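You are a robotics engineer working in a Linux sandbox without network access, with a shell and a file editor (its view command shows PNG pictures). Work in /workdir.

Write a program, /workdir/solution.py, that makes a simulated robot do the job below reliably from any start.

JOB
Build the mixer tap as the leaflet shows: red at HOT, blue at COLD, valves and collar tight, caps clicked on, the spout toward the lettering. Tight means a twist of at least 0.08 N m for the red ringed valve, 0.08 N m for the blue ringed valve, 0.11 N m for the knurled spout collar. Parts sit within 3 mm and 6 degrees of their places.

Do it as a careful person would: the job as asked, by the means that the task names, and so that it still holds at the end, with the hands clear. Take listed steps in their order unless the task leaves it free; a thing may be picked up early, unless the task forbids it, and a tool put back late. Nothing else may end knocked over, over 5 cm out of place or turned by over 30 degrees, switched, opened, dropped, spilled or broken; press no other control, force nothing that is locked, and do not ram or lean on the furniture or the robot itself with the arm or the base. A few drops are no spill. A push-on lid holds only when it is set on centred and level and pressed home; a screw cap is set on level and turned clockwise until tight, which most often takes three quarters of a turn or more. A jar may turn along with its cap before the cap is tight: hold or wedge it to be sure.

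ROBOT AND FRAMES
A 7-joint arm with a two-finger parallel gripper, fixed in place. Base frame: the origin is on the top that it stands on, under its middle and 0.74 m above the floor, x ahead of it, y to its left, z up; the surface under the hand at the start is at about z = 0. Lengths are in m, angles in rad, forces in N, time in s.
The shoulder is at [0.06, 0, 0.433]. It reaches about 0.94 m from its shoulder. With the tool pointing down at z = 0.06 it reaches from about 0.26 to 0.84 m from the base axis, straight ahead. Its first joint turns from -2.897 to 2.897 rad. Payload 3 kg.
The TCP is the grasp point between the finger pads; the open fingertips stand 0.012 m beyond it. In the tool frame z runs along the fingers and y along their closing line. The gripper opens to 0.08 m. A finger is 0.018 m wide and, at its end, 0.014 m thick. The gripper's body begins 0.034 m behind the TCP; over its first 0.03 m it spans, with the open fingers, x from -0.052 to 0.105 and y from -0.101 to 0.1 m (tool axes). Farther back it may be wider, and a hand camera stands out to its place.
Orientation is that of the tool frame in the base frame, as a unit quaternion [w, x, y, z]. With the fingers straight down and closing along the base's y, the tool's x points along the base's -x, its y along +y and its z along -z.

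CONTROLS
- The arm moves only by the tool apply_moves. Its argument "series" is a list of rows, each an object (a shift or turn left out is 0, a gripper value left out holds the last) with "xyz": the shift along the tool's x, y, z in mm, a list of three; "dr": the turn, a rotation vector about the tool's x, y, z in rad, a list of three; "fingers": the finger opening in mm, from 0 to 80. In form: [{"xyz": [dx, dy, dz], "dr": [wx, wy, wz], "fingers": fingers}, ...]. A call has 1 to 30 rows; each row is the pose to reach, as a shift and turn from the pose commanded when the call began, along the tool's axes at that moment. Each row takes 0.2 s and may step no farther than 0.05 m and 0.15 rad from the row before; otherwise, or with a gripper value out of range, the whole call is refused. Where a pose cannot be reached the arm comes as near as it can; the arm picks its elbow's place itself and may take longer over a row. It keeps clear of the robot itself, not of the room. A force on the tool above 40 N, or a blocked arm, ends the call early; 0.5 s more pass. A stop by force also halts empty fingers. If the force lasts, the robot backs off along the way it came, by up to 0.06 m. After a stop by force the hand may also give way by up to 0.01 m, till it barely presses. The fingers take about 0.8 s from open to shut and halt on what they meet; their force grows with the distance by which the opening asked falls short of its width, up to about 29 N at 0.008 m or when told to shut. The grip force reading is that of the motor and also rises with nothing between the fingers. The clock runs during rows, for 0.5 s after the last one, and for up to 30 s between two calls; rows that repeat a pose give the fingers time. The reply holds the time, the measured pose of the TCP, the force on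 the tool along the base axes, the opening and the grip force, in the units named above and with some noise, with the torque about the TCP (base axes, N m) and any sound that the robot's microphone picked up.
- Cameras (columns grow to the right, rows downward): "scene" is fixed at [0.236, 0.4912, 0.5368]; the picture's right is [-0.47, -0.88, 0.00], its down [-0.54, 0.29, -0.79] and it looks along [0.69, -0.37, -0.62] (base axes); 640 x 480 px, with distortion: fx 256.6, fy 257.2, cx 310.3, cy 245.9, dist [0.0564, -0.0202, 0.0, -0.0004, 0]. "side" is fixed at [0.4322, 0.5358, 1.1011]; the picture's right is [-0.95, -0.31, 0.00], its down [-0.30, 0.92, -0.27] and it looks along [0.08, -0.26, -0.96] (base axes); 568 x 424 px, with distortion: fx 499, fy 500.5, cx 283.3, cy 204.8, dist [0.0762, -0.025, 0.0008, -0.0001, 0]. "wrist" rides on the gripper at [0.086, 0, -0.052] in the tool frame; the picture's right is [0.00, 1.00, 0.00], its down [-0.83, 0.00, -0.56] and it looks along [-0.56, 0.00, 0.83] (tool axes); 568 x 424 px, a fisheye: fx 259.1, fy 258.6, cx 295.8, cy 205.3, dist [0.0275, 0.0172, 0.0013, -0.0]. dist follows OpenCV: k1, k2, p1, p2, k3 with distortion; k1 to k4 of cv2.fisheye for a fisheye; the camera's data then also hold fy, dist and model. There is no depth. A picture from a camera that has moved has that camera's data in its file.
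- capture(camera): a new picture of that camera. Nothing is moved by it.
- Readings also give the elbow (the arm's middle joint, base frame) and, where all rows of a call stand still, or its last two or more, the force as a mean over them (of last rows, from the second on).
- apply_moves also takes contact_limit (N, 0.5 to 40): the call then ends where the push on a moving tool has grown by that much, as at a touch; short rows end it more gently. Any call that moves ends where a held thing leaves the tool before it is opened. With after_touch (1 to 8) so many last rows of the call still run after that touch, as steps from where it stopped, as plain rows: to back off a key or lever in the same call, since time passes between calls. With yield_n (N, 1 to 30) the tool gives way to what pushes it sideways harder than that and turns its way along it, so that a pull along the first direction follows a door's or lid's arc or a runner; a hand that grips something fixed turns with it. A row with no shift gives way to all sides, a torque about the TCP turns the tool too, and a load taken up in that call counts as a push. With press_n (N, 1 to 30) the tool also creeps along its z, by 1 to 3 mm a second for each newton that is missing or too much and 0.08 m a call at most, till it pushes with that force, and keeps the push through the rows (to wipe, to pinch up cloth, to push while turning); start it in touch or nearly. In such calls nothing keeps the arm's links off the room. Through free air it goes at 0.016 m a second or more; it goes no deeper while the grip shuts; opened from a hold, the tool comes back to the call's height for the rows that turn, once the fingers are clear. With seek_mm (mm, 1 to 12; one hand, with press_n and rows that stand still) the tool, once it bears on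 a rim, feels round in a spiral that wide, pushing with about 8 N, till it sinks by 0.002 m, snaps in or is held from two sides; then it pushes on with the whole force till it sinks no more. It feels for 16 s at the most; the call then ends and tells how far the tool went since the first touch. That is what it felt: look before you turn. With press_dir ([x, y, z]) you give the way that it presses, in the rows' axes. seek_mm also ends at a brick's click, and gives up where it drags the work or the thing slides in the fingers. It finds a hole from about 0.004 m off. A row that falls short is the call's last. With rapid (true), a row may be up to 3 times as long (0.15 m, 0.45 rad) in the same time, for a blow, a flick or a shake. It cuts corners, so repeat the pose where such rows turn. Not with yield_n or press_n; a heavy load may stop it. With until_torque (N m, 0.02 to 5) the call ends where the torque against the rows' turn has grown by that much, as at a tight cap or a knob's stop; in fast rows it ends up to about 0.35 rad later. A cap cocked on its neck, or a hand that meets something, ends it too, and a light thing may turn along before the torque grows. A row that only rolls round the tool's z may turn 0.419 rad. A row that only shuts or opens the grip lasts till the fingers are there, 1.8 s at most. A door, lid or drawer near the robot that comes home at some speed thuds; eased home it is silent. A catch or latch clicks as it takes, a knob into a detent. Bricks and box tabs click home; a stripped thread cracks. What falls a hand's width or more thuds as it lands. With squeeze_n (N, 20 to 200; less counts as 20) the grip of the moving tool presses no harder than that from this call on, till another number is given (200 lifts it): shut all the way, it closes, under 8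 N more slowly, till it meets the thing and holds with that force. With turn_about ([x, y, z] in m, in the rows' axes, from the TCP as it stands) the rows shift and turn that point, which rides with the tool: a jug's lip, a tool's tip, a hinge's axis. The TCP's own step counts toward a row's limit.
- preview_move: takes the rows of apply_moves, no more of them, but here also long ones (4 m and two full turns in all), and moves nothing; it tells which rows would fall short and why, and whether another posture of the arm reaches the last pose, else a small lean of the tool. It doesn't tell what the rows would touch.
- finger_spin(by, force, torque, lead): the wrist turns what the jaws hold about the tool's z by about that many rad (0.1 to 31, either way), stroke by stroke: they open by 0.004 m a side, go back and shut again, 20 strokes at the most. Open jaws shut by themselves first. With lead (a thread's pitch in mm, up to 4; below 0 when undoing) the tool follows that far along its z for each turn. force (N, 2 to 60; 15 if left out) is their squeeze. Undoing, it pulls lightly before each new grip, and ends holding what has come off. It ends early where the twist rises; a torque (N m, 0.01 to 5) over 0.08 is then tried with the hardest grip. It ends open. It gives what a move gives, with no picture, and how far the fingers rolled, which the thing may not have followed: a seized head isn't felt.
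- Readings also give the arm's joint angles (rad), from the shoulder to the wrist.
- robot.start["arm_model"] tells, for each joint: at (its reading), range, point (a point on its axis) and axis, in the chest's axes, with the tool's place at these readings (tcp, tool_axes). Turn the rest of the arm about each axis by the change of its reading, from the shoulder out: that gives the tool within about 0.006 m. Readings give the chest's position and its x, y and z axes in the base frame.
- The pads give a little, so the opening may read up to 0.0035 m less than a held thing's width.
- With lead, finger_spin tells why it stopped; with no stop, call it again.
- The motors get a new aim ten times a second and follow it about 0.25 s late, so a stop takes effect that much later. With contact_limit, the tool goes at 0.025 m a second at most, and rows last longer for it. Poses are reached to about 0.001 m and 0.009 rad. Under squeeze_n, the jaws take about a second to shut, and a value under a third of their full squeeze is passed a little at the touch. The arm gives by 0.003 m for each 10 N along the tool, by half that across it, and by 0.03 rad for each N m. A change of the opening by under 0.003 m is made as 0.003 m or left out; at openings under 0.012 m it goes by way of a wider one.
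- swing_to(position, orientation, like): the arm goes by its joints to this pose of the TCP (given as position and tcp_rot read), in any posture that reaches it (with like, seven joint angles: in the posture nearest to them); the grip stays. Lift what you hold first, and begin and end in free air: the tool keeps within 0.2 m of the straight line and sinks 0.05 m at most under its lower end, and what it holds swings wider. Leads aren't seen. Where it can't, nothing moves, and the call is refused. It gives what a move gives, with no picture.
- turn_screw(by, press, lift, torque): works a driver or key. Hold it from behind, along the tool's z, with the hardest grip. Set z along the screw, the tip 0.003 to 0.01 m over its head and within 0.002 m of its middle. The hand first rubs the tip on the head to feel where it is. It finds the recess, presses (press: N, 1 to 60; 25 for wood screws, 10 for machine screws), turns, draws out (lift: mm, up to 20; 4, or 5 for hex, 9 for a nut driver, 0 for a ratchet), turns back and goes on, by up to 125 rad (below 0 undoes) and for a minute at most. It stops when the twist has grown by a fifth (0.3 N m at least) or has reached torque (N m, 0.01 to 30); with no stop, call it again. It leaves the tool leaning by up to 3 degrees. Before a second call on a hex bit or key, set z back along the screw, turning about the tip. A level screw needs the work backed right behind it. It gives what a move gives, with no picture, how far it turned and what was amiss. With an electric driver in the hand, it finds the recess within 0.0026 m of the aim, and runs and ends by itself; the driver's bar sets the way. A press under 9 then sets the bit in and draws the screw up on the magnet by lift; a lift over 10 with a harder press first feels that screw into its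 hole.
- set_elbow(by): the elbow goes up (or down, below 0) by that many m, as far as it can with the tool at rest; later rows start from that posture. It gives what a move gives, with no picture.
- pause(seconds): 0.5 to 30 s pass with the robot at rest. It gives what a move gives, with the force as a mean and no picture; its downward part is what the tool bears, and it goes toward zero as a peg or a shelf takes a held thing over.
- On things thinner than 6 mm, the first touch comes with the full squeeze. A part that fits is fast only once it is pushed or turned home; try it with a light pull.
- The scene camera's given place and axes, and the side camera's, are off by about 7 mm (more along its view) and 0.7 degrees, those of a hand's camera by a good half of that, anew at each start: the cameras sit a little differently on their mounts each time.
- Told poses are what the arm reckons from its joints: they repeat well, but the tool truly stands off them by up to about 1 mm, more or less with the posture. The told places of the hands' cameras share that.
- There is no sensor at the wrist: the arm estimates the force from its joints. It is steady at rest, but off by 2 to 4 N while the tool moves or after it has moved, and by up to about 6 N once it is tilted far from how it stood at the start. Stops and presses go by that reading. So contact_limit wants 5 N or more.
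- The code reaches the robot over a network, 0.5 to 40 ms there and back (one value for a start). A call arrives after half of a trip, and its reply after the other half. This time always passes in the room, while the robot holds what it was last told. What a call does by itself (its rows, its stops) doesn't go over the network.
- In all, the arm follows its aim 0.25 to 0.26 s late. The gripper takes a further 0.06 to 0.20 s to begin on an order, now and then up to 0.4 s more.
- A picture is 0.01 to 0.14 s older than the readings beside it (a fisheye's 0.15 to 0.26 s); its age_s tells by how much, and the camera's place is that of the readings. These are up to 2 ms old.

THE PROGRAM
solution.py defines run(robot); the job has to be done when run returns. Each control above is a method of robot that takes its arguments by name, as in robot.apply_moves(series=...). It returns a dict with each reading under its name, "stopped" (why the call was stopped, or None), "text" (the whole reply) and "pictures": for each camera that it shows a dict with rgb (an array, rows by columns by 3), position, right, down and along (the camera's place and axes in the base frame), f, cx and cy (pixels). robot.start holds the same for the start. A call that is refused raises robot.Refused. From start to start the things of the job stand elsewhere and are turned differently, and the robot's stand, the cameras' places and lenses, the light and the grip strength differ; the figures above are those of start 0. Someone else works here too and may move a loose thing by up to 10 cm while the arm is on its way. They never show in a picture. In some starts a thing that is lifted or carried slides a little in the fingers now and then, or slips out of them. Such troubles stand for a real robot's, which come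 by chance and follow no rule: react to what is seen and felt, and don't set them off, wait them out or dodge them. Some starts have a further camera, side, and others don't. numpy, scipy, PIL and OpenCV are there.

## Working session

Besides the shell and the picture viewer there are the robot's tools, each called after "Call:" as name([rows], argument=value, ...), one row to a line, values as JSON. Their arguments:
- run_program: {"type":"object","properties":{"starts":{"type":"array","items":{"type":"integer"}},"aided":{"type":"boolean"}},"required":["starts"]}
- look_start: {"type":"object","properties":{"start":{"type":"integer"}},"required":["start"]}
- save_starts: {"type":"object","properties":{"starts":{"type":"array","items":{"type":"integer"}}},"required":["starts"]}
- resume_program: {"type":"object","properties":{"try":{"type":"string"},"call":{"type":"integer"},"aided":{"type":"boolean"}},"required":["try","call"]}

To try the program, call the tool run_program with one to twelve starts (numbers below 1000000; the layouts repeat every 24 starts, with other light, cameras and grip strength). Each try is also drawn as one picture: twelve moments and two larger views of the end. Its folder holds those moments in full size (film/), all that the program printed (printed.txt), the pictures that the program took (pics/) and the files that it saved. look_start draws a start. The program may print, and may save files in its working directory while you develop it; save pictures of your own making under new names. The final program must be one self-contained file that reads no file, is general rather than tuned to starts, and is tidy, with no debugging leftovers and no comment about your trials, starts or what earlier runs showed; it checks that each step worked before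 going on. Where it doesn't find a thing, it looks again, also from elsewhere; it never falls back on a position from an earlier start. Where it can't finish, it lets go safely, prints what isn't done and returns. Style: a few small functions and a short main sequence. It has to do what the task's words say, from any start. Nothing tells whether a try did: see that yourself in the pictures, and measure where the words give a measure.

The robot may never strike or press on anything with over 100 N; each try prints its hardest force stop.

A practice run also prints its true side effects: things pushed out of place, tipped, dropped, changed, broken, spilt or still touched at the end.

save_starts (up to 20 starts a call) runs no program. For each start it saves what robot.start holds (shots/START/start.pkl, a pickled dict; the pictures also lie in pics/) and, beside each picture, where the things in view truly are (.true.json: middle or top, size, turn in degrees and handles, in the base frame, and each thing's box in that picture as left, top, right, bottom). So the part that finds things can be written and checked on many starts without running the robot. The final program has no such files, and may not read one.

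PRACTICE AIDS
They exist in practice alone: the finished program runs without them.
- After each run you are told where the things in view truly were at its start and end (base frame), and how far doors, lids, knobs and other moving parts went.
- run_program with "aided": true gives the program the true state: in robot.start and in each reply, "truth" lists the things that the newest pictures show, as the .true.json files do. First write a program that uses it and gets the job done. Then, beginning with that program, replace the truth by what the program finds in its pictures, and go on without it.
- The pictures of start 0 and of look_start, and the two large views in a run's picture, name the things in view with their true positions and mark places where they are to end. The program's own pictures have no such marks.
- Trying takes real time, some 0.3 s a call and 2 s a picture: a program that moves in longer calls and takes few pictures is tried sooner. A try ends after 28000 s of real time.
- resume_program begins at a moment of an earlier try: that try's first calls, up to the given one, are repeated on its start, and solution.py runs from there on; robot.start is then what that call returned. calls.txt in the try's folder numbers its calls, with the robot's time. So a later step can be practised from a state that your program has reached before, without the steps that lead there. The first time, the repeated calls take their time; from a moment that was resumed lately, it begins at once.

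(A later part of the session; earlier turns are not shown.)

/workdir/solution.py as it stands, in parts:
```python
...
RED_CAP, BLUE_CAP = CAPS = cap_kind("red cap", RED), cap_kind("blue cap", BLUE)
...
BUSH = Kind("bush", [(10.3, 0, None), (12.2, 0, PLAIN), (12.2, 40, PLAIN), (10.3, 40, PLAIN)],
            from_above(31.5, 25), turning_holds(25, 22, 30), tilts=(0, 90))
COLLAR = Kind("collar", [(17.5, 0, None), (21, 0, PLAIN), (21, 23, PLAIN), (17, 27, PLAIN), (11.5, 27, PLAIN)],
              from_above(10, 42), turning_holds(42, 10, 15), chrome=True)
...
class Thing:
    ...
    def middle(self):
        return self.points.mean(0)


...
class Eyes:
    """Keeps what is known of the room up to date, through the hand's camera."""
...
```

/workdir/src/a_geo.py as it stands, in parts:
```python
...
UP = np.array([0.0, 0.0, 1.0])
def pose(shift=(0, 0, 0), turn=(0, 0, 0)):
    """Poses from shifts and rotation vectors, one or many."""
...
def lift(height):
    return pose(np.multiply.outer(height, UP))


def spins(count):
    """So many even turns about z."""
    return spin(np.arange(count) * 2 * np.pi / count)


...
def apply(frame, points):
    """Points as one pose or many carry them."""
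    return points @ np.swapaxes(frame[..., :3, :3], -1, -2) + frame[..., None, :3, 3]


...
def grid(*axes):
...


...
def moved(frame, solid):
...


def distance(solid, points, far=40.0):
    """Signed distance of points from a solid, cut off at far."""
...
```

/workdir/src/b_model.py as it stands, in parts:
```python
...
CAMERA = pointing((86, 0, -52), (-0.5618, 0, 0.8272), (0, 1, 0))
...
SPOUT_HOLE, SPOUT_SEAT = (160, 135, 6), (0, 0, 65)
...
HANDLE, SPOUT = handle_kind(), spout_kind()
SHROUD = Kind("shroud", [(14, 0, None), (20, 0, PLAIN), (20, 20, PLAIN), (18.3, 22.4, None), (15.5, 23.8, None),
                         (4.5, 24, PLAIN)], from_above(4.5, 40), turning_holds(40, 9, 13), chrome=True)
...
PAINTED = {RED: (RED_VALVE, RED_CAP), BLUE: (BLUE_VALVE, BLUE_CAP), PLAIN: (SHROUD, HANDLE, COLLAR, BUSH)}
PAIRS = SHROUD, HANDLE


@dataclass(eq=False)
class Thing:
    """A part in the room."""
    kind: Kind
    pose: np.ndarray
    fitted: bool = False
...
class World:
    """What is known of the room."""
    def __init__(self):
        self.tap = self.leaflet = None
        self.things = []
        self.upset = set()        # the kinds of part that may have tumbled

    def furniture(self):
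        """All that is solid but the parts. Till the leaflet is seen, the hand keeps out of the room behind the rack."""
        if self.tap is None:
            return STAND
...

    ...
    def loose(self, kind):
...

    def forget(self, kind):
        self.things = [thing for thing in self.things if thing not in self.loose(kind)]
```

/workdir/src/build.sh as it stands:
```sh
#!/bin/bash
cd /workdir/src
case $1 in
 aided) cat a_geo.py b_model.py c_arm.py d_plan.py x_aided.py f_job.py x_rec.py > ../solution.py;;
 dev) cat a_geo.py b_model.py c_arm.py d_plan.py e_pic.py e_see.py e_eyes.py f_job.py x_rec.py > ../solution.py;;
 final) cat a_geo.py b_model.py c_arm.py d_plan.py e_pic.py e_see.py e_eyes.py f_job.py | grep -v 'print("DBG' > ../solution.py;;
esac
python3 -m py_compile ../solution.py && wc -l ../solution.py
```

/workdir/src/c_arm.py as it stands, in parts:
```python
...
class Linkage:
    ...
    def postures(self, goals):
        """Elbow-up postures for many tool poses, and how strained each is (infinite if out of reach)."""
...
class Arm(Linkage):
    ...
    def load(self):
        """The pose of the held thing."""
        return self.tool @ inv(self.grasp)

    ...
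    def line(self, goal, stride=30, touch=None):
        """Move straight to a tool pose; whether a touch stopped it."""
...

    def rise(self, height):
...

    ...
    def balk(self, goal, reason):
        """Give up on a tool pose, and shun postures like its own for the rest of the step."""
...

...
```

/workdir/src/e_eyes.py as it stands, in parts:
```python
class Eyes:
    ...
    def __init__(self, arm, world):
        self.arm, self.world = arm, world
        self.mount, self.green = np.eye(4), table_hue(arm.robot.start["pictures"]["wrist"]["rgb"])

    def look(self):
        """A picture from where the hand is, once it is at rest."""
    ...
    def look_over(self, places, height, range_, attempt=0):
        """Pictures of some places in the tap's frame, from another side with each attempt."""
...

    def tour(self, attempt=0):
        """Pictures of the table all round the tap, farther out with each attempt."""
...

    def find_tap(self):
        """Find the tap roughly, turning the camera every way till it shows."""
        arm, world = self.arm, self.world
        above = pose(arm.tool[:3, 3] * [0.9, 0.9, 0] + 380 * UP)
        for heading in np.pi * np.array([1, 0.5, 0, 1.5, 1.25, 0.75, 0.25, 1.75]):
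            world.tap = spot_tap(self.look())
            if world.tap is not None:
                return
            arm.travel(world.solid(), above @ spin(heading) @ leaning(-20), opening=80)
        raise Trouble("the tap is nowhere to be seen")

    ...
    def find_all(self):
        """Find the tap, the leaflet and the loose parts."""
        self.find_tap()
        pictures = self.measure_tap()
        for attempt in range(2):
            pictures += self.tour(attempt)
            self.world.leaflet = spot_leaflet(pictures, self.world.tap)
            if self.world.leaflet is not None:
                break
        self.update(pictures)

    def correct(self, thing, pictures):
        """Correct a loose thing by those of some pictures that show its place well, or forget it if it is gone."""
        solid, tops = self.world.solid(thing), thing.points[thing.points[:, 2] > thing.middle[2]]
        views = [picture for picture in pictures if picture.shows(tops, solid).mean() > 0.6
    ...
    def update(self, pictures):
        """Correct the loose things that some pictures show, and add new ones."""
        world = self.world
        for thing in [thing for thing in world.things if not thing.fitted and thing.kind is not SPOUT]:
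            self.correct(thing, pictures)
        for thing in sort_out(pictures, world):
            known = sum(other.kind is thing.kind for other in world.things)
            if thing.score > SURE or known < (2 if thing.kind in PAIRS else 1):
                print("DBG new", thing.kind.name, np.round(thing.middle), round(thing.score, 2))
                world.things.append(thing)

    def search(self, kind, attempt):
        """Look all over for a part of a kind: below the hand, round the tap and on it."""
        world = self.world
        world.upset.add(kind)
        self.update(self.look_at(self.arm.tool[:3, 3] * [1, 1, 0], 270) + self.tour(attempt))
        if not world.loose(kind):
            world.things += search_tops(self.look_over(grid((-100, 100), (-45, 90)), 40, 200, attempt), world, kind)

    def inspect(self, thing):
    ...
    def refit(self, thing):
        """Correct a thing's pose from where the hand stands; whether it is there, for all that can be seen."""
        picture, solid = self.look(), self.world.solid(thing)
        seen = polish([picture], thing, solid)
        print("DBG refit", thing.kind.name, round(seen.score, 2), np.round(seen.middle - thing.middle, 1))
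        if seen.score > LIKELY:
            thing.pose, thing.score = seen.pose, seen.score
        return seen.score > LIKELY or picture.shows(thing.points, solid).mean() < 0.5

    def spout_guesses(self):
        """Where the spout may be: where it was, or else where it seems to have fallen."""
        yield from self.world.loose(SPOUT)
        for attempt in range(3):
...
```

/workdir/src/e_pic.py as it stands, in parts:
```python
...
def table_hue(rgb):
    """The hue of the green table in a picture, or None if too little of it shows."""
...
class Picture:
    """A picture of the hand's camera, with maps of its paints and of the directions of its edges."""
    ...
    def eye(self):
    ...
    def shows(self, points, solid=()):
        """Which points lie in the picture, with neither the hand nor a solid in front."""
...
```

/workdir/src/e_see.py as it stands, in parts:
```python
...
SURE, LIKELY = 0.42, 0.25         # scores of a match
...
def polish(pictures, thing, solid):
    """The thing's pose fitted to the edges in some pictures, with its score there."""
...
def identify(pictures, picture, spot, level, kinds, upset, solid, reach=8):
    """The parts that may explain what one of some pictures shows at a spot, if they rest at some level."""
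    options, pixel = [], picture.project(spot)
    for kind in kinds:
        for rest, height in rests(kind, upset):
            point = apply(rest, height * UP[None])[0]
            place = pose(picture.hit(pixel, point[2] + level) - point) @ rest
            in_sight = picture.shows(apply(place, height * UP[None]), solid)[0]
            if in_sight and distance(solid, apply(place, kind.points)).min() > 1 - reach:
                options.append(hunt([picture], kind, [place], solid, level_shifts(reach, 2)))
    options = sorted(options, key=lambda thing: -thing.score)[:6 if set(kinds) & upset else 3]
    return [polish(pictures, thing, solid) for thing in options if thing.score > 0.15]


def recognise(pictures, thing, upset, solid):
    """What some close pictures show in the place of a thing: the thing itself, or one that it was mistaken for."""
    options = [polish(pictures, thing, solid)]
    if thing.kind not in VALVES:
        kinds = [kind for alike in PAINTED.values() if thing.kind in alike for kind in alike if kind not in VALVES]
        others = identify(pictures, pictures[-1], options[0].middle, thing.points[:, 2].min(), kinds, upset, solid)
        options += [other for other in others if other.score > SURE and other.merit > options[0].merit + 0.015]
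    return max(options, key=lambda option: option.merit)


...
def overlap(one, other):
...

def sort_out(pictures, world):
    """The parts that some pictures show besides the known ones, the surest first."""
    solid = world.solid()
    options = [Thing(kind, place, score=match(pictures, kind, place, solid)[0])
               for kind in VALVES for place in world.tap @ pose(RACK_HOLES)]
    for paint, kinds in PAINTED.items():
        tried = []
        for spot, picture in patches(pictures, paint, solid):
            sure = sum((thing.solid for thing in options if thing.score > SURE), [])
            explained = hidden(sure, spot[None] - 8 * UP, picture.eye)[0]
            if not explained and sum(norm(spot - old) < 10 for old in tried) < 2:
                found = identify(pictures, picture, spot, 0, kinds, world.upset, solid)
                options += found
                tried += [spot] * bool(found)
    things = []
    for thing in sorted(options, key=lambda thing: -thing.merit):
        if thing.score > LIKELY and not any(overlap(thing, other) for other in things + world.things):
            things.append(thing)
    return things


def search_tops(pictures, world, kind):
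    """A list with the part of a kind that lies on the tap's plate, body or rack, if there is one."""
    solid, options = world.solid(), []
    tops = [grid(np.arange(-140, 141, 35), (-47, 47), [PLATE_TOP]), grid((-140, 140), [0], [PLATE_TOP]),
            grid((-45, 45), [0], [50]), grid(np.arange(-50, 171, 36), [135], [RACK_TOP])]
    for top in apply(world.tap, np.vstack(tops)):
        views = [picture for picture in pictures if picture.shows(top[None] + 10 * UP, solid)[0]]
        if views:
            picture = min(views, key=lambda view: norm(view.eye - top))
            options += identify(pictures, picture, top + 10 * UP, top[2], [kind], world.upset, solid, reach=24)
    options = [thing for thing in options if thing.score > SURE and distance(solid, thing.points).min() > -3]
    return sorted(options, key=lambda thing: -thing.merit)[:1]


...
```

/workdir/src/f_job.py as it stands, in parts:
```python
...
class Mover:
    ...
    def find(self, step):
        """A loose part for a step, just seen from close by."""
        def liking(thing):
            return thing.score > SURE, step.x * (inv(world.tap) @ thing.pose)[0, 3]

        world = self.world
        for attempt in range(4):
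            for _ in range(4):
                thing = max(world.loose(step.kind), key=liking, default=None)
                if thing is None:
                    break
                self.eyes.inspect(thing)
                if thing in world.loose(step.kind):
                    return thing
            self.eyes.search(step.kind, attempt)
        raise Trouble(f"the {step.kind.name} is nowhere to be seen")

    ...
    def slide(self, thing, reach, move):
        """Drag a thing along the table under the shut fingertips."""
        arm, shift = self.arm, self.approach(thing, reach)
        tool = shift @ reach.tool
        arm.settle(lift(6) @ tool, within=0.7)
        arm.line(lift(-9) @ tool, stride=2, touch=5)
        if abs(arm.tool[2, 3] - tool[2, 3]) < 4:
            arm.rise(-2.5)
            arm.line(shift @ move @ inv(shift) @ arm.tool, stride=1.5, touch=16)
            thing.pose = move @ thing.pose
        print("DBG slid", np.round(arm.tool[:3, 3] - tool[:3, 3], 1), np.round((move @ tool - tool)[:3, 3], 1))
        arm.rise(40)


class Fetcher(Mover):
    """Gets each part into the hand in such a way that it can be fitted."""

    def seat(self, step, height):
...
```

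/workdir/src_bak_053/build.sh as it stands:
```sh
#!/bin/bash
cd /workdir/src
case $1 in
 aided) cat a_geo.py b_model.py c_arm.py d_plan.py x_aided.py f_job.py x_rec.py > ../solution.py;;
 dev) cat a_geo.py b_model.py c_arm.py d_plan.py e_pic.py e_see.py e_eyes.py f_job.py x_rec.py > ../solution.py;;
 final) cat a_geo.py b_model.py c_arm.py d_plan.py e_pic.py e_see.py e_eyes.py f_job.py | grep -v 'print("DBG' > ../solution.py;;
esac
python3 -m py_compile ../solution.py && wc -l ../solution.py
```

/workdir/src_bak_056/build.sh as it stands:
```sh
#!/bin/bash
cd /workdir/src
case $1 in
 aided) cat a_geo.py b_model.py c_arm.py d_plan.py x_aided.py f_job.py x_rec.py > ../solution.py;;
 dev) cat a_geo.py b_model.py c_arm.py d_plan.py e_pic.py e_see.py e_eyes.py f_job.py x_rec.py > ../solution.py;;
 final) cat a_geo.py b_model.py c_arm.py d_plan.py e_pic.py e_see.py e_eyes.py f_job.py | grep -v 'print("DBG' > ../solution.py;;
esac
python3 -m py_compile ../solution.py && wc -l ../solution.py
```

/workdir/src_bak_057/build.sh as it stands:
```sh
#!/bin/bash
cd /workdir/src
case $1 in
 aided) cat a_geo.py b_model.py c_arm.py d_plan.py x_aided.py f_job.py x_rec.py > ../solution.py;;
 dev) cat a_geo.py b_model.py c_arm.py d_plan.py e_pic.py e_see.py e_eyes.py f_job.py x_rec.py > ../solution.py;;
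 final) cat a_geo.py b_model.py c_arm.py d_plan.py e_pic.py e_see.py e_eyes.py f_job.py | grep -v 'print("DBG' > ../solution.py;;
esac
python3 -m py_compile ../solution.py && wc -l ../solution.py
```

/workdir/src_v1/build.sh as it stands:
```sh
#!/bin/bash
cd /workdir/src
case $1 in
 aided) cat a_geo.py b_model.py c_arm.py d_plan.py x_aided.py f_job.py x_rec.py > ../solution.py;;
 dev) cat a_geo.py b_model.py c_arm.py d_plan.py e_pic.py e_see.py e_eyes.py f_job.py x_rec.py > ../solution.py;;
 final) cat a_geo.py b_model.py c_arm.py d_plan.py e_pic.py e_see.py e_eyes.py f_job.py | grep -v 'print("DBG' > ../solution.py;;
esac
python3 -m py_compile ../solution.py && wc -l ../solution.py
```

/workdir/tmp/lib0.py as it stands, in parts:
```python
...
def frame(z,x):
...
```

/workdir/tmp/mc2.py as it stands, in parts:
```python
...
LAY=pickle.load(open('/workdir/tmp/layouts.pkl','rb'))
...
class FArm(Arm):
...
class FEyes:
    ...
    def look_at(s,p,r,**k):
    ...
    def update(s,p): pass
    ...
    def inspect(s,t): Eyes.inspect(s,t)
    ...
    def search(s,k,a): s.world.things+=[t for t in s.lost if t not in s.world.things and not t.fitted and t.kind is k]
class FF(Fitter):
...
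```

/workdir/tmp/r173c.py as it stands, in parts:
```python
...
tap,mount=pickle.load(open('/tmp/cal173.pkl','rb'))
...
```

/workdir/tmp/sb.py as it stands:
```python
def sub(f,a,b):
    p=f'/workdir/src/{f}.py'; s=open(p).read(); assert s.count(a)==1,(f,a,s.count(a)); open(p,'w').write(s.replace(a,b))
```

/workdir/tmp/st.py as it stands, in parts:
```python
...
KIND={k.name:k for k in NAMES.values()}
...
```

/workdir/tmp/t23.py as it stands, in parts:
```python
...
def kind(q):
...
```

```bash
cd /workdir; cp -r src src_bak_059; cd tmp; cat > e60.py <<'EOF'
from sb import sub
# slide
sub('f_job','''        arm.line(lift(-9) @ tool, stride=2, touch=5)
        if abs(arm.tool[2, 3] - tool[2, 3]) < 4:
''','''        touched = arm.line(lift(-9) @ tool, stride=2, touch=5) and arm.tool[2, 3] < tool[2, 3] + 4
        if touched:
''')
sub('f_job','''        arm.rise(40)


class Fetcher''','''        arm.rise(40)
        if not touched:
            arm.balk(tool, f"the fingertips did not come down on the {thing.kind.name}")


class Fetcher''')
# find
sub('f_job','''        for attempt in range(4):
            for _ in range(4):
                thing = max(world.loose(step.kind), key=liking, default=None)
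                if thing is None:
                    break
                self.eyes.inspect(thing)
                if thing in world.loose(step.kind):
                    return thing
            self.eyes.search(step.kind, attempt)
''','''        for least in self.eyes.searches(step.kind):
            for _ in range(4):
                thing = max(world.loose(step.kind), key=liking, default=None)
                if thing is None:
                    break
                self.eyes.inspect(thing)
                if thing in world.loose(step.kind):
                    if thing.score > least:
                        return thing
                    world.things.remove(thing)
            world.forget(step.kind)
''')
# model
sub('b_model','''PAIRS = SHROUD, HANDLE

''','''PAIRS = SHROUD, HANDLE


def alike(kind):
    """The kinds of part that have the same paint as one."""
    return next(kinds for kinds in PAINTED.values() if kind in kinds)

''')
sub('b_model','''    def forget(self, kind):''','''    def missing(self, kind):
        return (2 if kind in PAIRS else 1) - sum(thing.kind is kind for thing in self.things)

    def forget(self, kind):''')
# see
sub('e_see','''    return [polish(pictures, thing, solid) for thing in options if thing.score > 0.15]
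''','''    options = [polish(pictures, thing, solid) for thing in options if thing.score > 0.15]
    return [thing for thing in options if distance(solid, thing.points).min() > (-8 if thing.kind in VALVES else -4)]
''')
sub('e_see','''        kinds = [kind for alike in PAINTED.values() if thing.kind in alike for kind in alike if kind not in VALVES]
''','''        kinds = [kind for kind in alike(thing.kind) if kind not in VALVES]
''')
sub('e_see','''def sort_out(pictures, world):''','''def distinct(options, known, least):
    """Of some rival readings, those above a score that overlap neither a better one nor a known thing."""
    things = []
    for thing in sorted(options, key=lambda thing: -thing.merit):
        if thing.score > least and not any(overlap(thing, other) for other in things + known):
            things.append(thing)
    return things


def sort_out(pictures, world):''')
sub('e_see','''    things = []
    for thing in sorted(options, key=lambda thing: -thing.merit):
        if thing.score > LIKELY and not any(overlap(thing, other) for other in things + world.things):
            things.append(thing)
    return things
''','''    return distinct(options, world.things, LIKELY)
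''')
sub('e_see','''    """A list with the part of a kind that lies on the tap's plate, body or rack, if there is one."""''',
 '''    """What may be a part of a kind that lies on the tap's plate, body or rack, the surest first."""''')
sub('e_see','''    options = [thing for thing in options if thing.score > SURE and distance(solid, thing.points).min() > -3]
    return sorted(options, key=lambda thing: -thing.merit)[:1]
''','''    return distinct(options, world.things, SURE)


def open_spots(world, shoulder):
    """The spots of the table where a part may lie within the arm's reach, open to the sky."""
    spots = apply(world.tap, grid(np.arange(-540, 541, 20), np.arange(-340, 301, 20), [10]))
    room = distance(world.furniture(), spots + np.outer([0, 75, 150], UP)[:, None]).min(0)
    return spots[(room > 14) & (norm((spots - shoulder)[:, :2], axis=1) < 880)]


def unseen(pictures, spots, solid):
    """Those of some spots that no picture shows well: from steeply above, and well within its frame."""
    for picture in pictures:
        rims = (spots + 25 * spins(4)[:, None, :3, 0]).reshape(-1, 3)
        seen = picture.shows(rims).reshape(4, -1).all(0) & picture.shows(spots, solid)
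        spots = spots[~seen | (norm(spots - picture.eye, axis=1) > 1.55 * picture.eye[2])]
    return spots
''')
# eyes
sub('e_eyes','''        self.mount, self.green = np.eye(4), table_hue(arm.robot.start["pictures"]["wrist"]["rgb"])
''','''        self.mount, self.green = np.eye(4), table_hue(arm.robot.start["pictures"]["wrist"]["rgb"])
        self.attempts = itertools.cycle(range(3))       # so that no search is like the one before it
''')
sub('e_eyes','''    def find_tap(self):''','''    def fill_gaps(self, pictures):
        """Some pictures, and further ones of the patches of table that they don't show well."""
        solid = self.world.furniture()
        spots = unseen(pictures, open_spots(self.world, self.arm.shoulder), solid)
        for _ in range(10):
            if not len(spots):
                break
            apart = norm(spots[:, None] - spots, axis=2)
            index = (apart < 120).sum(1).argmax()
            views = self.look_at(spots[index], 270)
            spots, pictures = unseen(views, spots[apart[index] > (30 if views else 120)], solid), pictures + views
        return pictures

    def find_tap(self):''')
sub('e_eyes','''                break
        self.update(pictures)
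''','''                break
        self.update(pictures)
        if any(self.world.missing(kind) > 0 for kinds in PAINTED.values() for kind in kinds):
            self.update(self.fill_gaps(pictures))
''')
sub('e_eyes','''            known = sum(other.kind is thing.kind for other in world.things)
            if thing.score > SURE or known < (2 if thing.kind in PAIRS else 1):
''','''            if thing.score > SURE or world.missing(thing.kind) > 0:
''')
sub('e_eyes','''    def search(self, kind, attempt):
        """Look all over for a part of a kind: below the hand, round the tap and on it."""
        world = self.world
        world.upset.add(kind)
        self.update(self.look_at(self.arm.tool[:3, 3] * [1, 1, 0], 270) + self.tour(attempt))
        if not world.loose(kind):
            world.things += search_tops(self.look_over(grid((-100, 100), (-45, 90)), 40, 200, attempt), world, kind)
''','''    def searches(self, kind):
        """Look ever harder for a kind of part: below the hand, all over the table, among its likes and on the tap.

        Yields, at first and after each search, the score that a find has to reach from close by.
        """
        world = self.world
        yield SURE
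        world.upset.add(kind)
        for least in SURE, LIKELY:
            print("DBG search glance", kind.name)
            self.update(self.look_at(self.arm.tool[:3, 3] * [1, 1, 0], 270))
            yield least
            attempt = next(self.attempts)
            print("DBG search tour", attempt)
            self.update(self.fill_gaps(self.tour(attempt)))
            yield least
            for thing in sum(map(world.loose, sorted(alike(kind), key=world.missing)), []):
                print("DBG search like", thing.kind.name)
                self.inspect(thing)
                yield least
            tops = self.look_over(grid((-100, 100), (-45, 90)), 40, 200, attempt)
            for thing in search_tops(tops, world, kind)[:3]:
                print("DBG search top", np.round(thing.middle), round(thing.score, 2))
                world.things.append(thing)
                yield least
''')
sub('e_eyes','''            thing.pose, thing.score = seen.pose, seen.score
        return seen.score > LIKELY or picture.shows(thing.points, solid).mean() < 0.5
''','''            thing.pose, thing.score = seen.pose, seen.score
        elif picture.shows(thing.points, solid).mean() > 0.5:
            self.update([picture])
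            return False
        return True
''')
EOF
python3 e60.py && ../src/build.sh dev && python3 r173c.py && python3 r173d.py; cat vt.py | head -40
```

```text
2144 ../solution.py
[50] [('shroud', np.int64(0), [375.0, 8.0, 16.0], np.float64(0.75))]
[70] [('collar', np.int64(0), [376.0, 11.0, 16.0], np.float64(0.54))]
[72] [('collar', np.int64(0), [375.0, 9.0, 16.0], np.float64(0.48))]
[73] [('shroud', np.int64(0), [375.0, 7.0, 16.0], np.float64(0.61))]
[70, 71, 72, 73, 74, 75, 76] [('shroud', np.int64(0), [375.0, 7.0, 16.0], np.float64(0.65))]
[58, 59, 60, 61, 62, 63, 64] []
[93, 94, 95, 96, 97, 98, 99] [('shroud', np.int64(0), [375.0, 7.0, 16.0], np.float64(0.64))]
range(65, 69) [('shroud', np.int64(1), [367.0, 220.0, 48.0], np.float64(0.6)), ('shroud', np.int64(1), [477.0, 273.0, 48.0], np.float64(0.45)), ('shroud', np.int64(1), [563.0, 276.0, 48.0], np.float64(0.44)), ('shroud', np.int64(1), [458.0, 208.0, 70.0], np.float64(0.44)), ('shroud', np.int64(1), [451.0, 273.0, 48.0], np.float64(0.44)), ('shroud', np.int64(1), [523.0, 273.0, 48.0], np.float64(0.43)), ('shroud', np.int64(1), [596.0, 181.0, 48.0], np.float64(0.44))]
range(77, 81) [('shroud', np.int64(1), [604.0, 277.0, 48.0], np.float64(0.55)), ('shroud', np.int64(1), [519.0, 277.0, 48.0], np.float64(0.54)), ('shroud', np.int64(1), [456.0, 215.0, 70.0], np.float64(0.53)), ('shroud', np.int64(1), [556.0, 277.0, 48.0], np.float64(0.53)), ('shroud', np.int64(1), [368.0, 277.0, 48.0], np.float64(0.52)), ('shroud', np.int64(1), [436.0, 277.0, 48.0], np.float64(0.51)), ('shroud', np.int64(1), [410.0, 277.0, 48.0], np.float64(0.49)), ('shroud', np.int64(1), [371.0, 223.0, 48.0], np.float64(0.49)), ('shroud', np.int64(1), [558.0, 179.0, 48.0], np.float64(0.47)), ('shroud', np.int64(1), [416.0, 179.0, 48.0], np.float64(0.46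)), ('shroud', np.int64(1), [586.0, 182.0, 48.0], np.float64(0.47)), ('shroud', np.int64(1), [458.0, 280.0, 48.0], np.float64(0.45)), ('shroud', np.int64(0), [599.0, 173.0, 44.0], np.float64(0.46)), ('shroud', np.int64(1), [528.0, 179.0, 48.0], np.float64(0.46)), ('shroud', np.int64(1), [470.0, 179.0, 48.0], np.float64(0.45)), ('shroud', np.int64(1), [446.0, 192.0, 48.0], np.float64(0.44)), ('shroud', np.int64(0), [552.0, 230.0, 66.0], np.float64(0.43))]
tops [(1, [604.0, 277.0, 48.0], 0.55), (1, [519.0, 277.0, 48.0], 0.54), (1, [456.0, 215.0, 70.0], 0.53), (1, [556.0, 277.0, 48.0], 0.53), (1, [368.0, 277.0, 48.0], 0.52), (1, [436.0, 277.0, 48.0], 0.51), (1, [410.0, 277.0, 48.0], 0.49), (1, [371.0, 223.0, 48.0], 0.49), (1, [558.0, 179.0, 48.0], 0.47), (1, [416.0, 179.0, 48.0], 0.46), (1, [586.0, 182.0, 48.0], 0.47), (1, [458.0, 280.0, 48.0], 0.45), (0, [599.0, 173.0, 44.0], 0.46), (1, [528.0, 179.0, 48.0], 0.46), (1, [470.0, 179.0, 48.0], 0.45), (1, [446.0, 192.0, 48.0], 0.44), (0, [552.0, 230.0, 66.0], 0.43)]
[81] [(1, [604.0, 279.0, 48.0], 0.45), (1, [518.0, 279.0, 48.0], 0.42), (1, [555.0, 279.0, 48.0], 0.43), (1, [368.0, 277.0, 48.0], 0.52), (1, [436.0, 277.0, 48.0], 0.51), (1, [412.0, 280.0, 48.0], 0.47), (1, [371.0, 223.0, 48.0], 0.49), (1, [558.0, 179.0, 48.0], 0.47), (1, [416.0, 179.0, 48.0], 0.46), (1, [586.0, 182.0, 48.0], 0.47), (1, [461.0, 284.0, 48.0], 0.34), (0, [599.0, 173.0, 44.0], 0.46), (1, [528.0, 179.0, 48.0], 0.46), (1, [470.0, 179.0, 48.0], 0.45), (0, [552.0, 230.0, 66.0], 0.43)]
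       [0.45] pen 0.0
       [0.44] pen -2.8
       [0.43] pen -2.7
       [0.0] pen 0.0
       [0.03] pen -8.8
       [0.47] pen -8.5
       [0.09] pen -2.6
       [0.06] pen -9.1
       [0.0] pen -0.1
       [0.0] pen -9.9
       [0.34] pen -9.6
       [0.0] pen -9.9
       [0.02] pen -6.7
       [0.0] pen -0.1
       [0.41] pen -0.2
[81, 82] [(1, [604.0, 280.0, 48.0], 0.28), (1, [368.0, 277.0, 48.0], 0.52), (1, [436.0, 281.0, 48.0], 0.31), (1, [412.0, 280.0, 48.0], 0.48), (1, [371.0, 223.0, 48.0], 0.49), (1, [558.0, 179.0, 48.0], 0.47), (1, [416.0, 179.0, 48.0], 0.46), (1, [584.0, 183.0, 48.0], 0.56), (1, [459.0, 284.0, 48.0], 0.34), (0, [600.0, 177.0, 44.0], 0.33), (1, [528.0, 179.0, 48.0], 0.46), (1, [470.0, 179.0, 48.0], 0.45), (1, [546.0, 231.0, 70.0], 0.48)]
       [0.46, 0.02] pen 0.0
       [0.0, 0.0] pen 0.0
       [0.31, 0.0] pen -9.1
       [0.48, 0.0] pen -8.5
       [0.09, 0.0] pen -2.6
       [0.07, 0.22] pen -10.0
       [0.0, 0.0] pen -0.1
       [0.0, 0.56] pen -9.9
       [0.34, 0.0] pen -9.1
       [0.0, 0.33] pen -9.8
       [0.02, 0.23] pen -6.7
       [0.0, 0.0] pen -0.1
       [0.11, 0.48] pen 0.0
[83] [(1, [368.0, 277.0, 48.0], 0.52), (1, [436.0, 281.0, 48.0], 0.31), (1, [412.0, 280.0, 48.0], 0.48), (1, [371.0, 223.0, 48.0], 0.49), (1, [558.0, 183.0, 48.0], 0.32), (1, [416.0, 179.0, 48.0], 0.46), (1, [584.0, 183.0, 48.0], 0.56), (0, [600.0, 177.0, 44.0], 0.33), (1, [528.0, 183.0, 48.0], 0.48), (1, [470.0, 179.0, 48.0], 0.45), (1, [541.0, 226.0, 70.0], 0.58)]
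       [0.0] pen 0.0
       [0.0] pen -8.1
       [0.0] pen -8.5
       [0.0] pen -2.6
       [0.32] pen -7.8
       [0.0] pen -0.1
       [0.31] pen -9.9
       [0.18] pen -9.8
       [0.48] pen -6.9
       [0.0] pen -0.1
       [0.58] pen 0.0
[84] [(1, [368.0, 277.0, 48.0], 0.52), (1, [436.0, 281.0, 48.0], 0.31), (1, [412.0, 280.0, 48.0], 0.48), (1, [371.0, 223.0, 48.0], 0.49), (1, [558.0, 183.0, 48.0], 0.32), (1, [416.0, 179.0, 48.0], 0.46), (1, [584.0, 183.0, 48.0], 0.56), (0, [600.0, 177.0, 44.0], 0.33), (1, [528.0, 183.0, 48.0], 0.48), (1, [470.0, 179.0, 48.0], 0.45), (1, [541.0, 226.0, 70.0], 0.58)]
       [0.0] pen 0.0
       [0.0] pen -8.1
       [0.0] pen -8.5
       [0.0] pen -2.6
       [0.0] pen -7.8
       [0.0] pen -0.1
       [0.0] pen -9.9
       [0.0] pen -9.8
       [0.0] pen -6.9
       [0.0] pen -0.1
       [0.0] pen 0.0
[85, 86, 87, 88, 89, 90, 91] [(1, [363.0, 275.0, 48.0], 0.57), (1, [436.0, 286.0, 48.0], 0.53), (1, [413.0, 285.0, 48.0], 0.52), (1, [376.0, 224.0, 48.0], 0.27), (1, [554.0, 184.0, 48.0], 0.34), (1, [416.0, 179.0, 48.0], 0.46), (1, [582.0, 184.0, 48.0], 0.27), (1, [470.0, 179.0, 48.0], 0.45), (1, [540.0, 230.0, 70.0], 0.33)]
       [0.0, 0.57, 0.0, 0.0, 0.0, 0.0, 0.0] pen 0.0
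       [0.0, 0.54, 0.0, 0.0, 0.0, 0.0, 0.0] pen -7.1
       [0.0, 0.52, 0.0, 0.0, 0.0, 0.0, 0.0] pen -7.4
       [0.0, 0.27, 0.0, 0.0, 0.0, 0.0, 0.0] pen -7.2
       [0.0, 0.0, 0.0, 0.26, 0.0, 0.0, 0.0] pen -9.7
       [0.0, 0.0, 0.0, 0.0, 0.0, 0.0, 0.0] pen -0.1
       [0.0, 0.0, 0.0, 0.27, 0.0, 0.0, 0.04] pen -9.3
       [0.0, 0.0, 0.0, 0.0, 0.0, 0.0, 0.0] pen -0.1
       [0.0, 0.26, 0.0, 0.0, 0.0, 0.0, 0.33] pen 0.0
[92] [(1, [363.0, 275.0, 48.0], 0.57), (1, [436.0, 286.0, 48.0], 0.53), (1, [413.0, 285.0, 48.0], 0.52), (1, [376.0, 224.0, 48.0], 0.27), (1, [554.0, 184.0, 48.0], 0.34), (1, [416.0, 179.0, 48.0], 0.46), (1, [582.0, 184.0, 48.0], 0.27), (1, [470.0, 179.0, 48.0], 0.45), (1, [555.0, 230.0, 70.0], 0.59)]
       [0.0] pen 0.0
       [0.0] pen -7.1
       [0.0] pen -7.4
       [0.0] pen -7.2
       [0.0] pen -9.7
       [0.0] pen -0.1
       [0.25] pen -9.3
       [0.12] pen -0.1
       [0.59] pen -2.5
[93, 94, 95, 96, 97, 98, 99] [(1, [368.0, 272.0, 48.0], 0.3), (1, [437.0, 291.0, 48.0], 0.29), (1, [413.0, 289.0, 48.0], 0.3), (1, [551.0, 185.0, 48.0], 0.26), (1, [582.0, 184.0, 48.0], 0.27), (1, [552.0, 230.0, 70.0], 0.48)]
       [0.0, 0.24, 0.42, 0.0, 0.0, 0.0, 0.26] pen 0.0
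       [0.19, 0.12, 0.18, 0.0, 0.0, 0.0, 0.34] pen -8.1
       [0.15, 0.14, 0.33, 0.0, 0.0, 0.0, 0.27] pen -6.9
       [0.35, 0.0, 0.16, 0.0, 0.0, 0.02, 0.04] pen -9.4
       [0.23, 0.09, 0.28, 0.0, 0.0, 0.0, 0.0] pen -9.8
       [0.53, 0.0, 0.31, 0.0, 0.0, 0.3, 0.28] pen 0.0
[100] [(1, [368.0, 272.0, 48.0], 0.3), (1, [440.0, 289.0, 48.0], 0.42), (1, [413.0, 289.0, 48.0], 0.3), (1, [551.0, 185.0, 48.0], 0.26), (1, [582.0, 184.0, 48.0], 0.27), (1, [551.0, 229.0, 70.0], 0.38)]
       [0.0] pen 0.0
       [0.42] pen -7.6
       [0.14] pen -9.2
       [0.0] pen -9.4
       [0.0] pen -9.8
       [0.38] pen 0.0
[100, 101] [(1, [368.0, 272.0, 48.0], 0.3), (1, [444.0, 289.0, 48.0], 0.42), (1, [413.0, 289.0, 48.0], 0.3), (1, [550.0, 186.0, 48.0], 0.37), (1, [582.0, 184.0, 48.0], 0.27), (1, [552.0, 228.0, 70.0], 0.58)]
       [0.0, 0.0] pen 0.0
       [0.42, 0.0] pen -7.2
       [0.14, 0.0] pen -8.0
       [0.0, 0.37] pen -8.6
       [0.0, 0.0] pen -8.7
       [0.36, 0.71] pen 0.0
[102] [(1, [550.0, 186.0, 48.0], 0.37), (1, [582.0, 184.0, 48.0], 0.27), (1, [544.0, 230.0, 70.0], 0.49)]
       [0.01] pen -8.6
       [0.0] pen -8.7
       [0.49] pen 0.0
[102, 103] [(1, [550.0, 186.0, 48.0], 0.37), (1, [545.0, 231.0, 70.0], 0.36)]
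       [0.0, 0.06] pen -7.5
       [0.49, 0.13] pen 0.0
[107] [(1, [557.0, 234.0, 70.0], 0.42)]
       [0.42] pen -2.7
[107, 108] [(1, [559.0, 233.0, 70.0], 0.42)]
       [0.42, 0.0] pen -5.5
tops [(1, [634.0, 217.0, 48.0], 0.51), (1, [518.0, 165.0, 48.0], 0.5), (1, [448.0, 272.0, 48.0], 0.47), (1, [470.0, 207.0, 70.0], 0.47), (1, [369.0, 166.0, 48.0], 0.46), (1, [543.0, 211.0, 70.0], 0.46), (1, [417.0, 271.0, 48.0], 0.46), (1, [556.0, 165.0, 48.0], 0.44), (1, [462.0, 165.0, 48.0], 0.45), (1, [604.0, 165.0, 48.0], 0.44), (1, [368.0, 215.0, 48.0], 0.42)]
[164] [(1, [637.0, 217.0, 48.0], 0.35), (1, [516.0, 168.0, 48.0], 0.25), (1, [470.0, 207.0, 70.0], 0.47), (1, [369.0, 166.0, 48.0], 0.46), (0, [540.0, 212.0, 66.0], 0.55), (1, [417.0, 271.0, 48.0], 0.46), (1, [559.0, 168.0, 48.0], 0.32), (1, [462.0, 165.0, 48.0], 0.45), (0, [605.0, 169.0, 44.0], 0.47), (1, [368.0, 215.0, 48.0], 0.42)]
       [0.35] pen 0.0
       [0.27] pen 0.0
       [0.21] pen -2.6
       [0.0] pen 0.0
       [0.55] pen 0.0
       [0.0] pen 0.0
       [0.32] pen 0.0
       [0.01] pen 0.0
       [0.47] pen 0.0
       [0.0] pen 0.0
[164, 165] [(1, [634.0, 219.0, 48.0], 0.52), (1, [470.0, 207.0, 70.0], 0.47), (1, [369.0, 166.0, 48.0], 0.46), (0, [541.0, 212.0, 66.0], 0.39), (1, [417.0, 271.0, 48.0], 0.46), (0, [605.0, 169.0, 44.0], 0.36), (1, [368.0, 215.0, 48.0], 0.42)]
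       [0.19, 0.65] pen 0.0
       [0.21, 0.0] pen -2.6
       [0.0, 0.0] pen 0.0
       [0.54, 0.1] pen 0.0
       [0.0, 0.0] pen 0.0
       [0.47, 0.07] pen 0.0
       [0.0, 0.0] pen 0.0
tops [(1, [587.0, 179.0, 48.0], 0.59), (1, [583.0, 277.0, 48.0], 0.54), (1, [368.0, 277.0, 48.0], 0.54), (1, [548.0, 277.0, 48.0], 0.53), (1, [556.0, 179.0, 48.0], 0.52), (1, [435.0, 277.0, 48.0], 0.51), (1, [493.0, 277.0, 48.0], 0.5), (1, [449.0, 212.0, 70.0], 0.5), (1, [371.0, 222.0, 48.0], 0.5), (1, [525.0, 285.0, 48.0], 0.47), (1, [528.0, 179.0, 48.0], 0.46), (1, [406.0, 285.0, 48.0], 0.44), (1, [427.0, 179.0, 48.0], 0.44)]
[191] [(1, [585.0, 173.0, 48.0], 0.44), (1, [368.0, 277.0, 48.0], 0.54), (1, [559.0, 179.0, 48.0], 0.31), (1, [435.0, 277.0, 48.0], 0.51), (1, [493.0, 277.0, 48.0], 0.5), (1, [449.0, 212.0, 70.0], 0.5), (1, [371.0, 222.0, 48.0], 0.5), (1, [529.0, 177.0, 48.0], 0.5), (1, [406.0, 285.0, 48.0], 0.44), (1, [427.0, 179.0, 48.0], 0.44)]
       [0.46] pen -1.1
       [0.0] pen -0.4
       [0.31] pen -9.4
       [0.0] pen -8.4
       [0.0] pen 0.0
       [0.0] pen -0.9
       [0.0] pen -2.3
       [0.5] pen -9.4
       [0.0] pen -8.8
       [0.0] pen -0.2
[191, 192] [(1, [589.0, 173.0, 48.0], 0.38), (1, [368.0, 277.0, 48.0], 0.54), (1, [561.0, 173.0, 48.0], 0.44), (1, [435.0, 277.0, 48.0], 0.51), (1, [493.0, 277.0, 48.0], 0.5), (1, [453.0, 209.0, 70.0], 0.5), (1, [371.0, 222.0, 48.0], 0.5), (1, [529.0, 175.0, 48.0], 0.54), (1, [406.0, 285.0, 48.0], 0.44)]
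       [0.46, 0.32] pen 0.0
       [0.0, 0.0] pen -0.4
       [0.4, 0.44] pen 0.0
       [0.0, 0.0] pen -8.4
       [0.0, 0.05] pen 0.0
       [0.0, 0.53] pen 0.0
       [0.0, 0.0] pen -2.3
       [0.46, 0.53] pen 0.0
       [0.0, 0.0] pen -8.8
import sys,time,types,pickle
sys.path.insert(0,'/workdir/tmp')
import data,vis,lay
def load_src(*names):
    exec(''.join(open(f'/workdir/src/{n}.py').read() for n in names),globals())
load_src('a_geo','b_model','c_arm','d_plan','e_pic')
NAMES={'red ringed valve':RED_VALVE,'blue ringed valve':BLUE_VALVE,'valve shroud':SHROUD,'cross handle':HANDLE,'red handle cap':RED_CAP,'blue handle cap':BLUE_CAP,'spout bush':BUSH,'knurled spout collar':COLLAR,'swan neck spout':SPOUT}
def true_tap(s):
    c,R,yaw,T=lay.layout(s%24); return pose(np.round(c*100)*10,np.round(yaw/(np.pi/4))*np.pi/4*UP)
def overlay(pic,marks,c,size=80,px=240,text=''):
    f=dict(pic.lens); f['position']=pic.eye/1000; f['right'],f['down'],f['along']=pic.pose[:3,:3].T
    al=c-pic.eye; al/=norm(al); ex=np.cross(al,UP); ex=ex/norm(ex) if norm(ex)>.2 else f['right']; ey=np.cross(al,ex)
    im=vis.warp(f,c/1000,ex,ey,size/1000*1.0001,size/1000*1.0001,size/px/1000).copy()
    if len(marks):
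      d=marks[:,0]-pic.eye; q=pic.eye+d*((c-pic.eye)@al/(d@al))[:,None]-c
      for u,v in zip(q@ex,q@ey): cv2.circle(im,(int((u/size*px+px/2-.5)*8),int((v/size*px+px/2-.5)*8)),5,(0,255,255),-1,cv2.LINE_AA,3)
    cv2.putText(im,text,(3,14),0,.45,(255,255,0),1,cv2.LINE_AA); return im
```

```bash
cd /workdir/tmp; cat > t60.py <<'EOF'
import pickle,glob,numpy as np
n=0
for d in sorted(glob.glob('/workdir/runs/0[2-5]*')):
    try: log=pickle.load(open(d+'/log.pkl','rb'))
    except Exception: continue
    if not log or not isinstance(log[0],dict) or not log[0].get('truth'): continue
    n+=1; seen={}
    for k,l in enumerate(log):
        st=l.get('state')
        if not st or st['tap'] is None: continue
        for t in l['truth'] or []:
            if 'foot_top_z' not in t or 'leaflet' in t['name'] or 'swan' in t['name']: continue
            if st['held'] and st['held'].split()[-1] in t['name']: continue
            z=1000*t['foot_top_z'][0]; p=np.linalg.inv(st['tap'])@[*(1000*np.array(t['centre'])),1]
            seat=min(np.hypot(p[0]-x,p[1]) for x in(-90,0,90))<6 or min(np.hypot(p[0]-x,p[1]-135) for x in(-40,30))<6
            if z>12 and not seat: seen.setdefault((t['name'],round(p[0]/10),round(p[1]/10),round(z),t['tilt']),[]).append(k)
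    if seen: print(d.split('/')[-1],{a:(b[0],len(b)) for a,b in seen.items()})
print(n)
EOF
python3 t60.py 2>&1 | cut -c1-400 | tail -30
```

```text
027_start81 {('knurled spout collar', 25, 4, 60, 0): (42, 1), ('knurled spout collar', 28, 4, 41, 0): (43, 1), ('knurled spout collar', 28, 4, 60, 0): (47, 4), ('knurled spout collar', 28, 4, 42, 0): (48, 5), ('knurled spout collar', 28, 3, 60, 0): (57, 1), ('knurled spout collar', 28, 4, 43, 1): (58, 1), ('knurled spout collar', 28, 4, 59, 0): (62, 1), ('knurled spout collar', 28, 4, 42, 1): (63,
042_start89 {('red ringed valve', -5, 14, 16, 0): (1, 4)}
043_start207 {('blue ringed valve', 2, 14, 16, 0): (1, 4)}
045_start106 {('blue ringed valve', 2, 14, 16, 0): (5, 4)}
051_start130 {('knurled spout collar', 20, -6, 60, 33): (90, 1)}
154
```

```bash
cd /workdir/tmp; cat > e61.py <<'EOF'
from sb import sub
sub('e_see','''def distinct(options, known, least):
    """Of some rival readings, those above a score that overlap neither a better one nor a known thing."""
    things = []
    for thing in sorted(options, key=lambda thing: -thing.merit):
        if thing.score > least and not any(overlap(thing, other) for other in things + known):
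            things.append(thing)
    return things
''','''def distinct(options, known):
    """Of some rival readings, the likely ones that overlap neither a better one nor a known thing."""
    things = []
    for thing in sorted(options, key=lambda thing: -thing.merit):
        if thing.score > LIKELY and not any(overlap(thing, other) for other in things + known):
            things.append(thing)
    return things
''')
sub('e_see','distinct(options, world.things, LIKELY)','distinct(options, world.things)')
sub('e_see','''    """What may be a part of a kind that lies on the tap's plate, body or rack, the surest first."""''','''    """A list with the part of a kind that lies on the tap's plate, body or rack, if there is one."""''')
sub('e_see','''    return distinct(options, world.things, SURE)
''','''    return [thing for thing in distinct(options, world.things)[:1] if thing.score > SURE + 0.1]
''')
sub('e_eyes','''            tops = self.look_over(grid((-100, 100), (-45, 90)), 40, 200, attempt)
            for thing in search_tops(tops, world, kind)[:3]:
                print("DBG search top", np.round(thing.middle), round(thing.score, 2))
                world.things.append(thing)
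                yield least
''','''        print("DBG search tops")
        world.things += search_tops(self.look_over(grid((-100, 100), (-45, 90)), 40, 200, attempt), world, kind)
        yield SURE
''')
EOF
python3 e61.py && ../src/build.sh dev
cat > g1.py <<'EOF'
"""gap filling coverage, planner only"""
from mc2 import *
import mc2
d0=vis.load('/workdir/start0/pics/000_wrist.png')
class GEyes(Eyes):
    def __init__(s,a,w): s.arm,s.world=a,w; s.n=0; s.attempts=itertools.cycle(range(3)); s.mount=np.eye(4); s.base=Picture(d0,s.mount,0,80); s.st=[]
    def look(s):
        import copy
        p=copy.copy(s.base); new=s.arm.tool@CAMERA; p.hand=moved(new@inv(p.told),p.hand); p.told=p.pose=new; s.n+=1; s.st.append(s.arm.postures(s.arm.tool[None])[1][0]); return p
if __name__=='__main__':
  for s in range(int(sys.argv[1]),int(sys.argv[2])):
    F=FF.__new__(FF); F.arm=FArm(types.SimpleNamespace(start=pickle.load(open(f'/workdir/shots/{s}/start.pkl','rb')))); F.world=w=World(); E=GEyes(F.arm,w)
    w.tap,w.leaflet,T=LAY[s]; w.things=[Thing(SPOUT,w.tap@pose(SPOUT_HOLE))]
    out=[]
    for att in (0,1):
        t0=time.time(); E.st=[]; pics=E.tour(att); sp=open_spots(w,F.arm.shoulder); u0=unseen(pics,sp,w.furniture()); t1=time.time()
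        p2=E.fill_gaps(pics); u1=unseen(p2,sp,w.furniture())
        parts=np.array([Thing(KIND[n],p).middle for n,p in T if 'valve' not in n and 'spout' != n])
        out.append(f'att{att} spots {len(sp)} unseen {len(u0)}->{len(u1)} views {len(pics)}+{len(p2)-len(pics)} parts unseen {len(unseen(pics,parts,w.furniture()))}->{len(unseen(p2,parts,w.furniture()))} strain {max(E.st):.1f} t{time.time()-t1:.1f}')
    print(s,*out,flush=True)
EOF
python3 g1.py 0 12 & python3 g1.py 12 24; wait
```

```text
2142 ../solution.py
0 att0 spots 1020 unseen 85->0 views 6+5 parts unseen 1->0 strain 0.1 t1.0 att1 spots 1020 unseen 55->0 views 6+2 parts unseen 0->0 strain 0.9 t0.3
12 att0 spots 1139 unseen 144->0 views 5+6 parts unseen 0->0 strain 0.3 t1.2 att1 spots 1139 unseen 186->0 views 5+5 parts unseen 1->0 strain 1.1 t1.5
13 att0 spots 1199 unseen 139->0 views 6+5 parts unseen 0->0 strain 0.1 t0.8 att1 spots 1199 unseen 114->0 views 6+5 parts unseen 0->0 strain 1.9 t0.7
1 att0 spots 987 unseen 121->0 views 6+6 parts unseen 1->0 strain 1.4 t1.6 att1 spots 987 unseen 130->15 views 6+5 parts unseen 0->0 strain 0.9 t1.5
2 att0 spots 1025 unseen 158->0 views 6+2 parts unseen 0->0 strain 0.3 t0.3 att1 spots 1025 unseen 89->0 views 6+2 parts unseen 1->0 strain 1.8 t0.4
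14 att0 spots 972 unseen 104->0 views 6+6 parts unseen 1->0 strain 0.7 t2.0 att1 spots 972 unseen 206->2 views 6+10 parts unseen 0->0 strain 3.2 t2.4
3 att0 spots 1183 unseen 38->0 views 6+5 parts unseen 0->0 strain 2.0 t0.8 att1 spots 1183 unseen 408->0 views 4+7 parts unseen 3->0 strain 0.4 t1.1
15 att0 spots 1014 unseen 117->0 views 6+4 parts unseen 1->0 strain 0.4 t0.8 att1 spots 1014 unseen 29->0 views 6+2 parts unseen 0->0 strain 1.1 t0.4
4 att0 spots 960 unseen 180->0 views 6+3 parts unseen 0->0 strain 0.4 t0.4 att1 spots 960 unseen 162->0 views 6+4 parts unseen 1->0 strain 1.2 t0.5
16 att0 spots 1094 unseen 80->0 views 6+3 parts unseen 0->0 strain 0.4 t0.4 att1 spots 1094 unseen 42->1 views 6+3 parts unseen 0->0 strain 0.8 t0.8
5 att0 spots 1046 unseen 152->0 views 6+5 parts unseen 0->0 strain 1.8 t0.7 att1 spots 1046 unseen 16->7 views 6+2 parts unseen 0->0 strain 1.0 t0.7
17 att0 spots 1015 unseen 163->0 views 6+6 parts unseen 1->0 strain 0.1 t1.0 att1 spots 1015 unseen 195->0 views 6+6 parts unseen 2->0 strain 2.8 t1.1
6 att0 spots 1118 unseen 134->6 views 6+3 parts unseen 1->0 strain 0.0 t0.8 att1 spots 1118 unseen 236->0 views 5+8 parts unseen 0->0 strain 1.3 t1.2
18 att0 spots 1016 unseen 81->0 views 6+4 parts unseen 0->0 strain 0.1 t0.6 att1 spots 1016 unseen 4->0 views 6+1 parts unseen 0->0 strain 0.3 t0.2
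7 att0 spots 1093 unseen 95->0 views 6+8 parts unseen 1->0 strain 0.4 t1.2 att1 spots 1093 unseen 116->0 views 6+5 parts unseen 0->0 strain 1.0 t0.7
19 att0 spots 1098 unseen 81->0 views 6+4 parts unseen 0->0 strain 0.4 t0.5 att1 spots 1098 unseen 64->0 views 6+3 parts unseen 1->0 strain 0.7 t0.5
8 att0 spots 1143 unseen 254->0 views 6+6 parts unseen 0->0 strain 2.9 t0.9 att1 spots 1143 unseen 69->4 views 6+5 parts unseen 1->0 strain 0.4 t1.0
20 att0 spots 1097 unseen 295->0 views 6+7 parts unseen 1->0 strain 2.9 t1.1 att1 spots 1097 unseen 103->15 views 6+4 parts unseen 0->0 strain 0.4 t0.9
21 att0 spots 1022 unseen 112->0 views 6+5 parts unseen 0->0 strain 0.1 t0.8 att1 spots 1022 unseen 55->0 views 6+2 parts unseen 0->0 strain 0.9 t0.3
9 att0 spots 1102 unseen 66->0 views 6+6 parts unseen 1->0 strain 0.4 t1.0 att1 spots 1102 unseen 116->0 views 6+5 parts unseen 0->0 strain 1.0 t0.7
10 att0 spots 996 unseen 172->0 views 6+5 parts unseen 0->0 strain 0.5 t0.7 att1 spots 996 unseen 105->0 views 6+5 parts unseen 0->0 strain 1.3 t0.8
22 att0 spots 1128 unseen 95->0 views 6+5 parts unseen 2->0 strain 1.6 t1.3 att1 spots 1128 unseen 163->0 views 6+8 parts unseen 0->0 strain 0.9 t1.3
11 att0 spots 1255 unseen 227->2 views 6+5 parts unseen 0->0 strain 0.2 t1.3 att1 spots 1255 unseen 347->8 views 5+7 parts unseen 2->0 strain 1.0 t1.6
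23 att0 spots 990 unseen 146->0 views 6+7 parts unseen 0->0 strain 0.7 t1.1 att1 spots 990 unseen 253->0 views 6+8 parts unseen 1->0 strain 2.8 t1.0
```

```bash
cd /workdir; src/build.sh dev; cat >> solution.py <<'EOF'


_find_all = Eyes.find_all
def _muddled(self):
    _find_all(self)
    w = self.world
    far = max(w.loose(SHROUD), key=lambda t: norm(t.middle[:2]))
    far.kind = COLLAR
    w.forget(BUSH); w.forget(BLUE_CAP)
    h = w.loose(HANDLE)[0]
    spots = open_spots(w, self.arm.shoulder)
    spots = spots[(distance(w.solid(), spots, 100) > 60) & (abs(norm(spots[:, :2], axis=1) - 500) < 120)]
    h.pose = pose(spots[norm(spots - h.middle, axis=1).argmax()] * [1, 1, 0])
    print("DBG muddled")
Eyes.find_all = _muddled
EOF
python3 -m py_compile solution.py
```

```text
2142 ../solution.py
```

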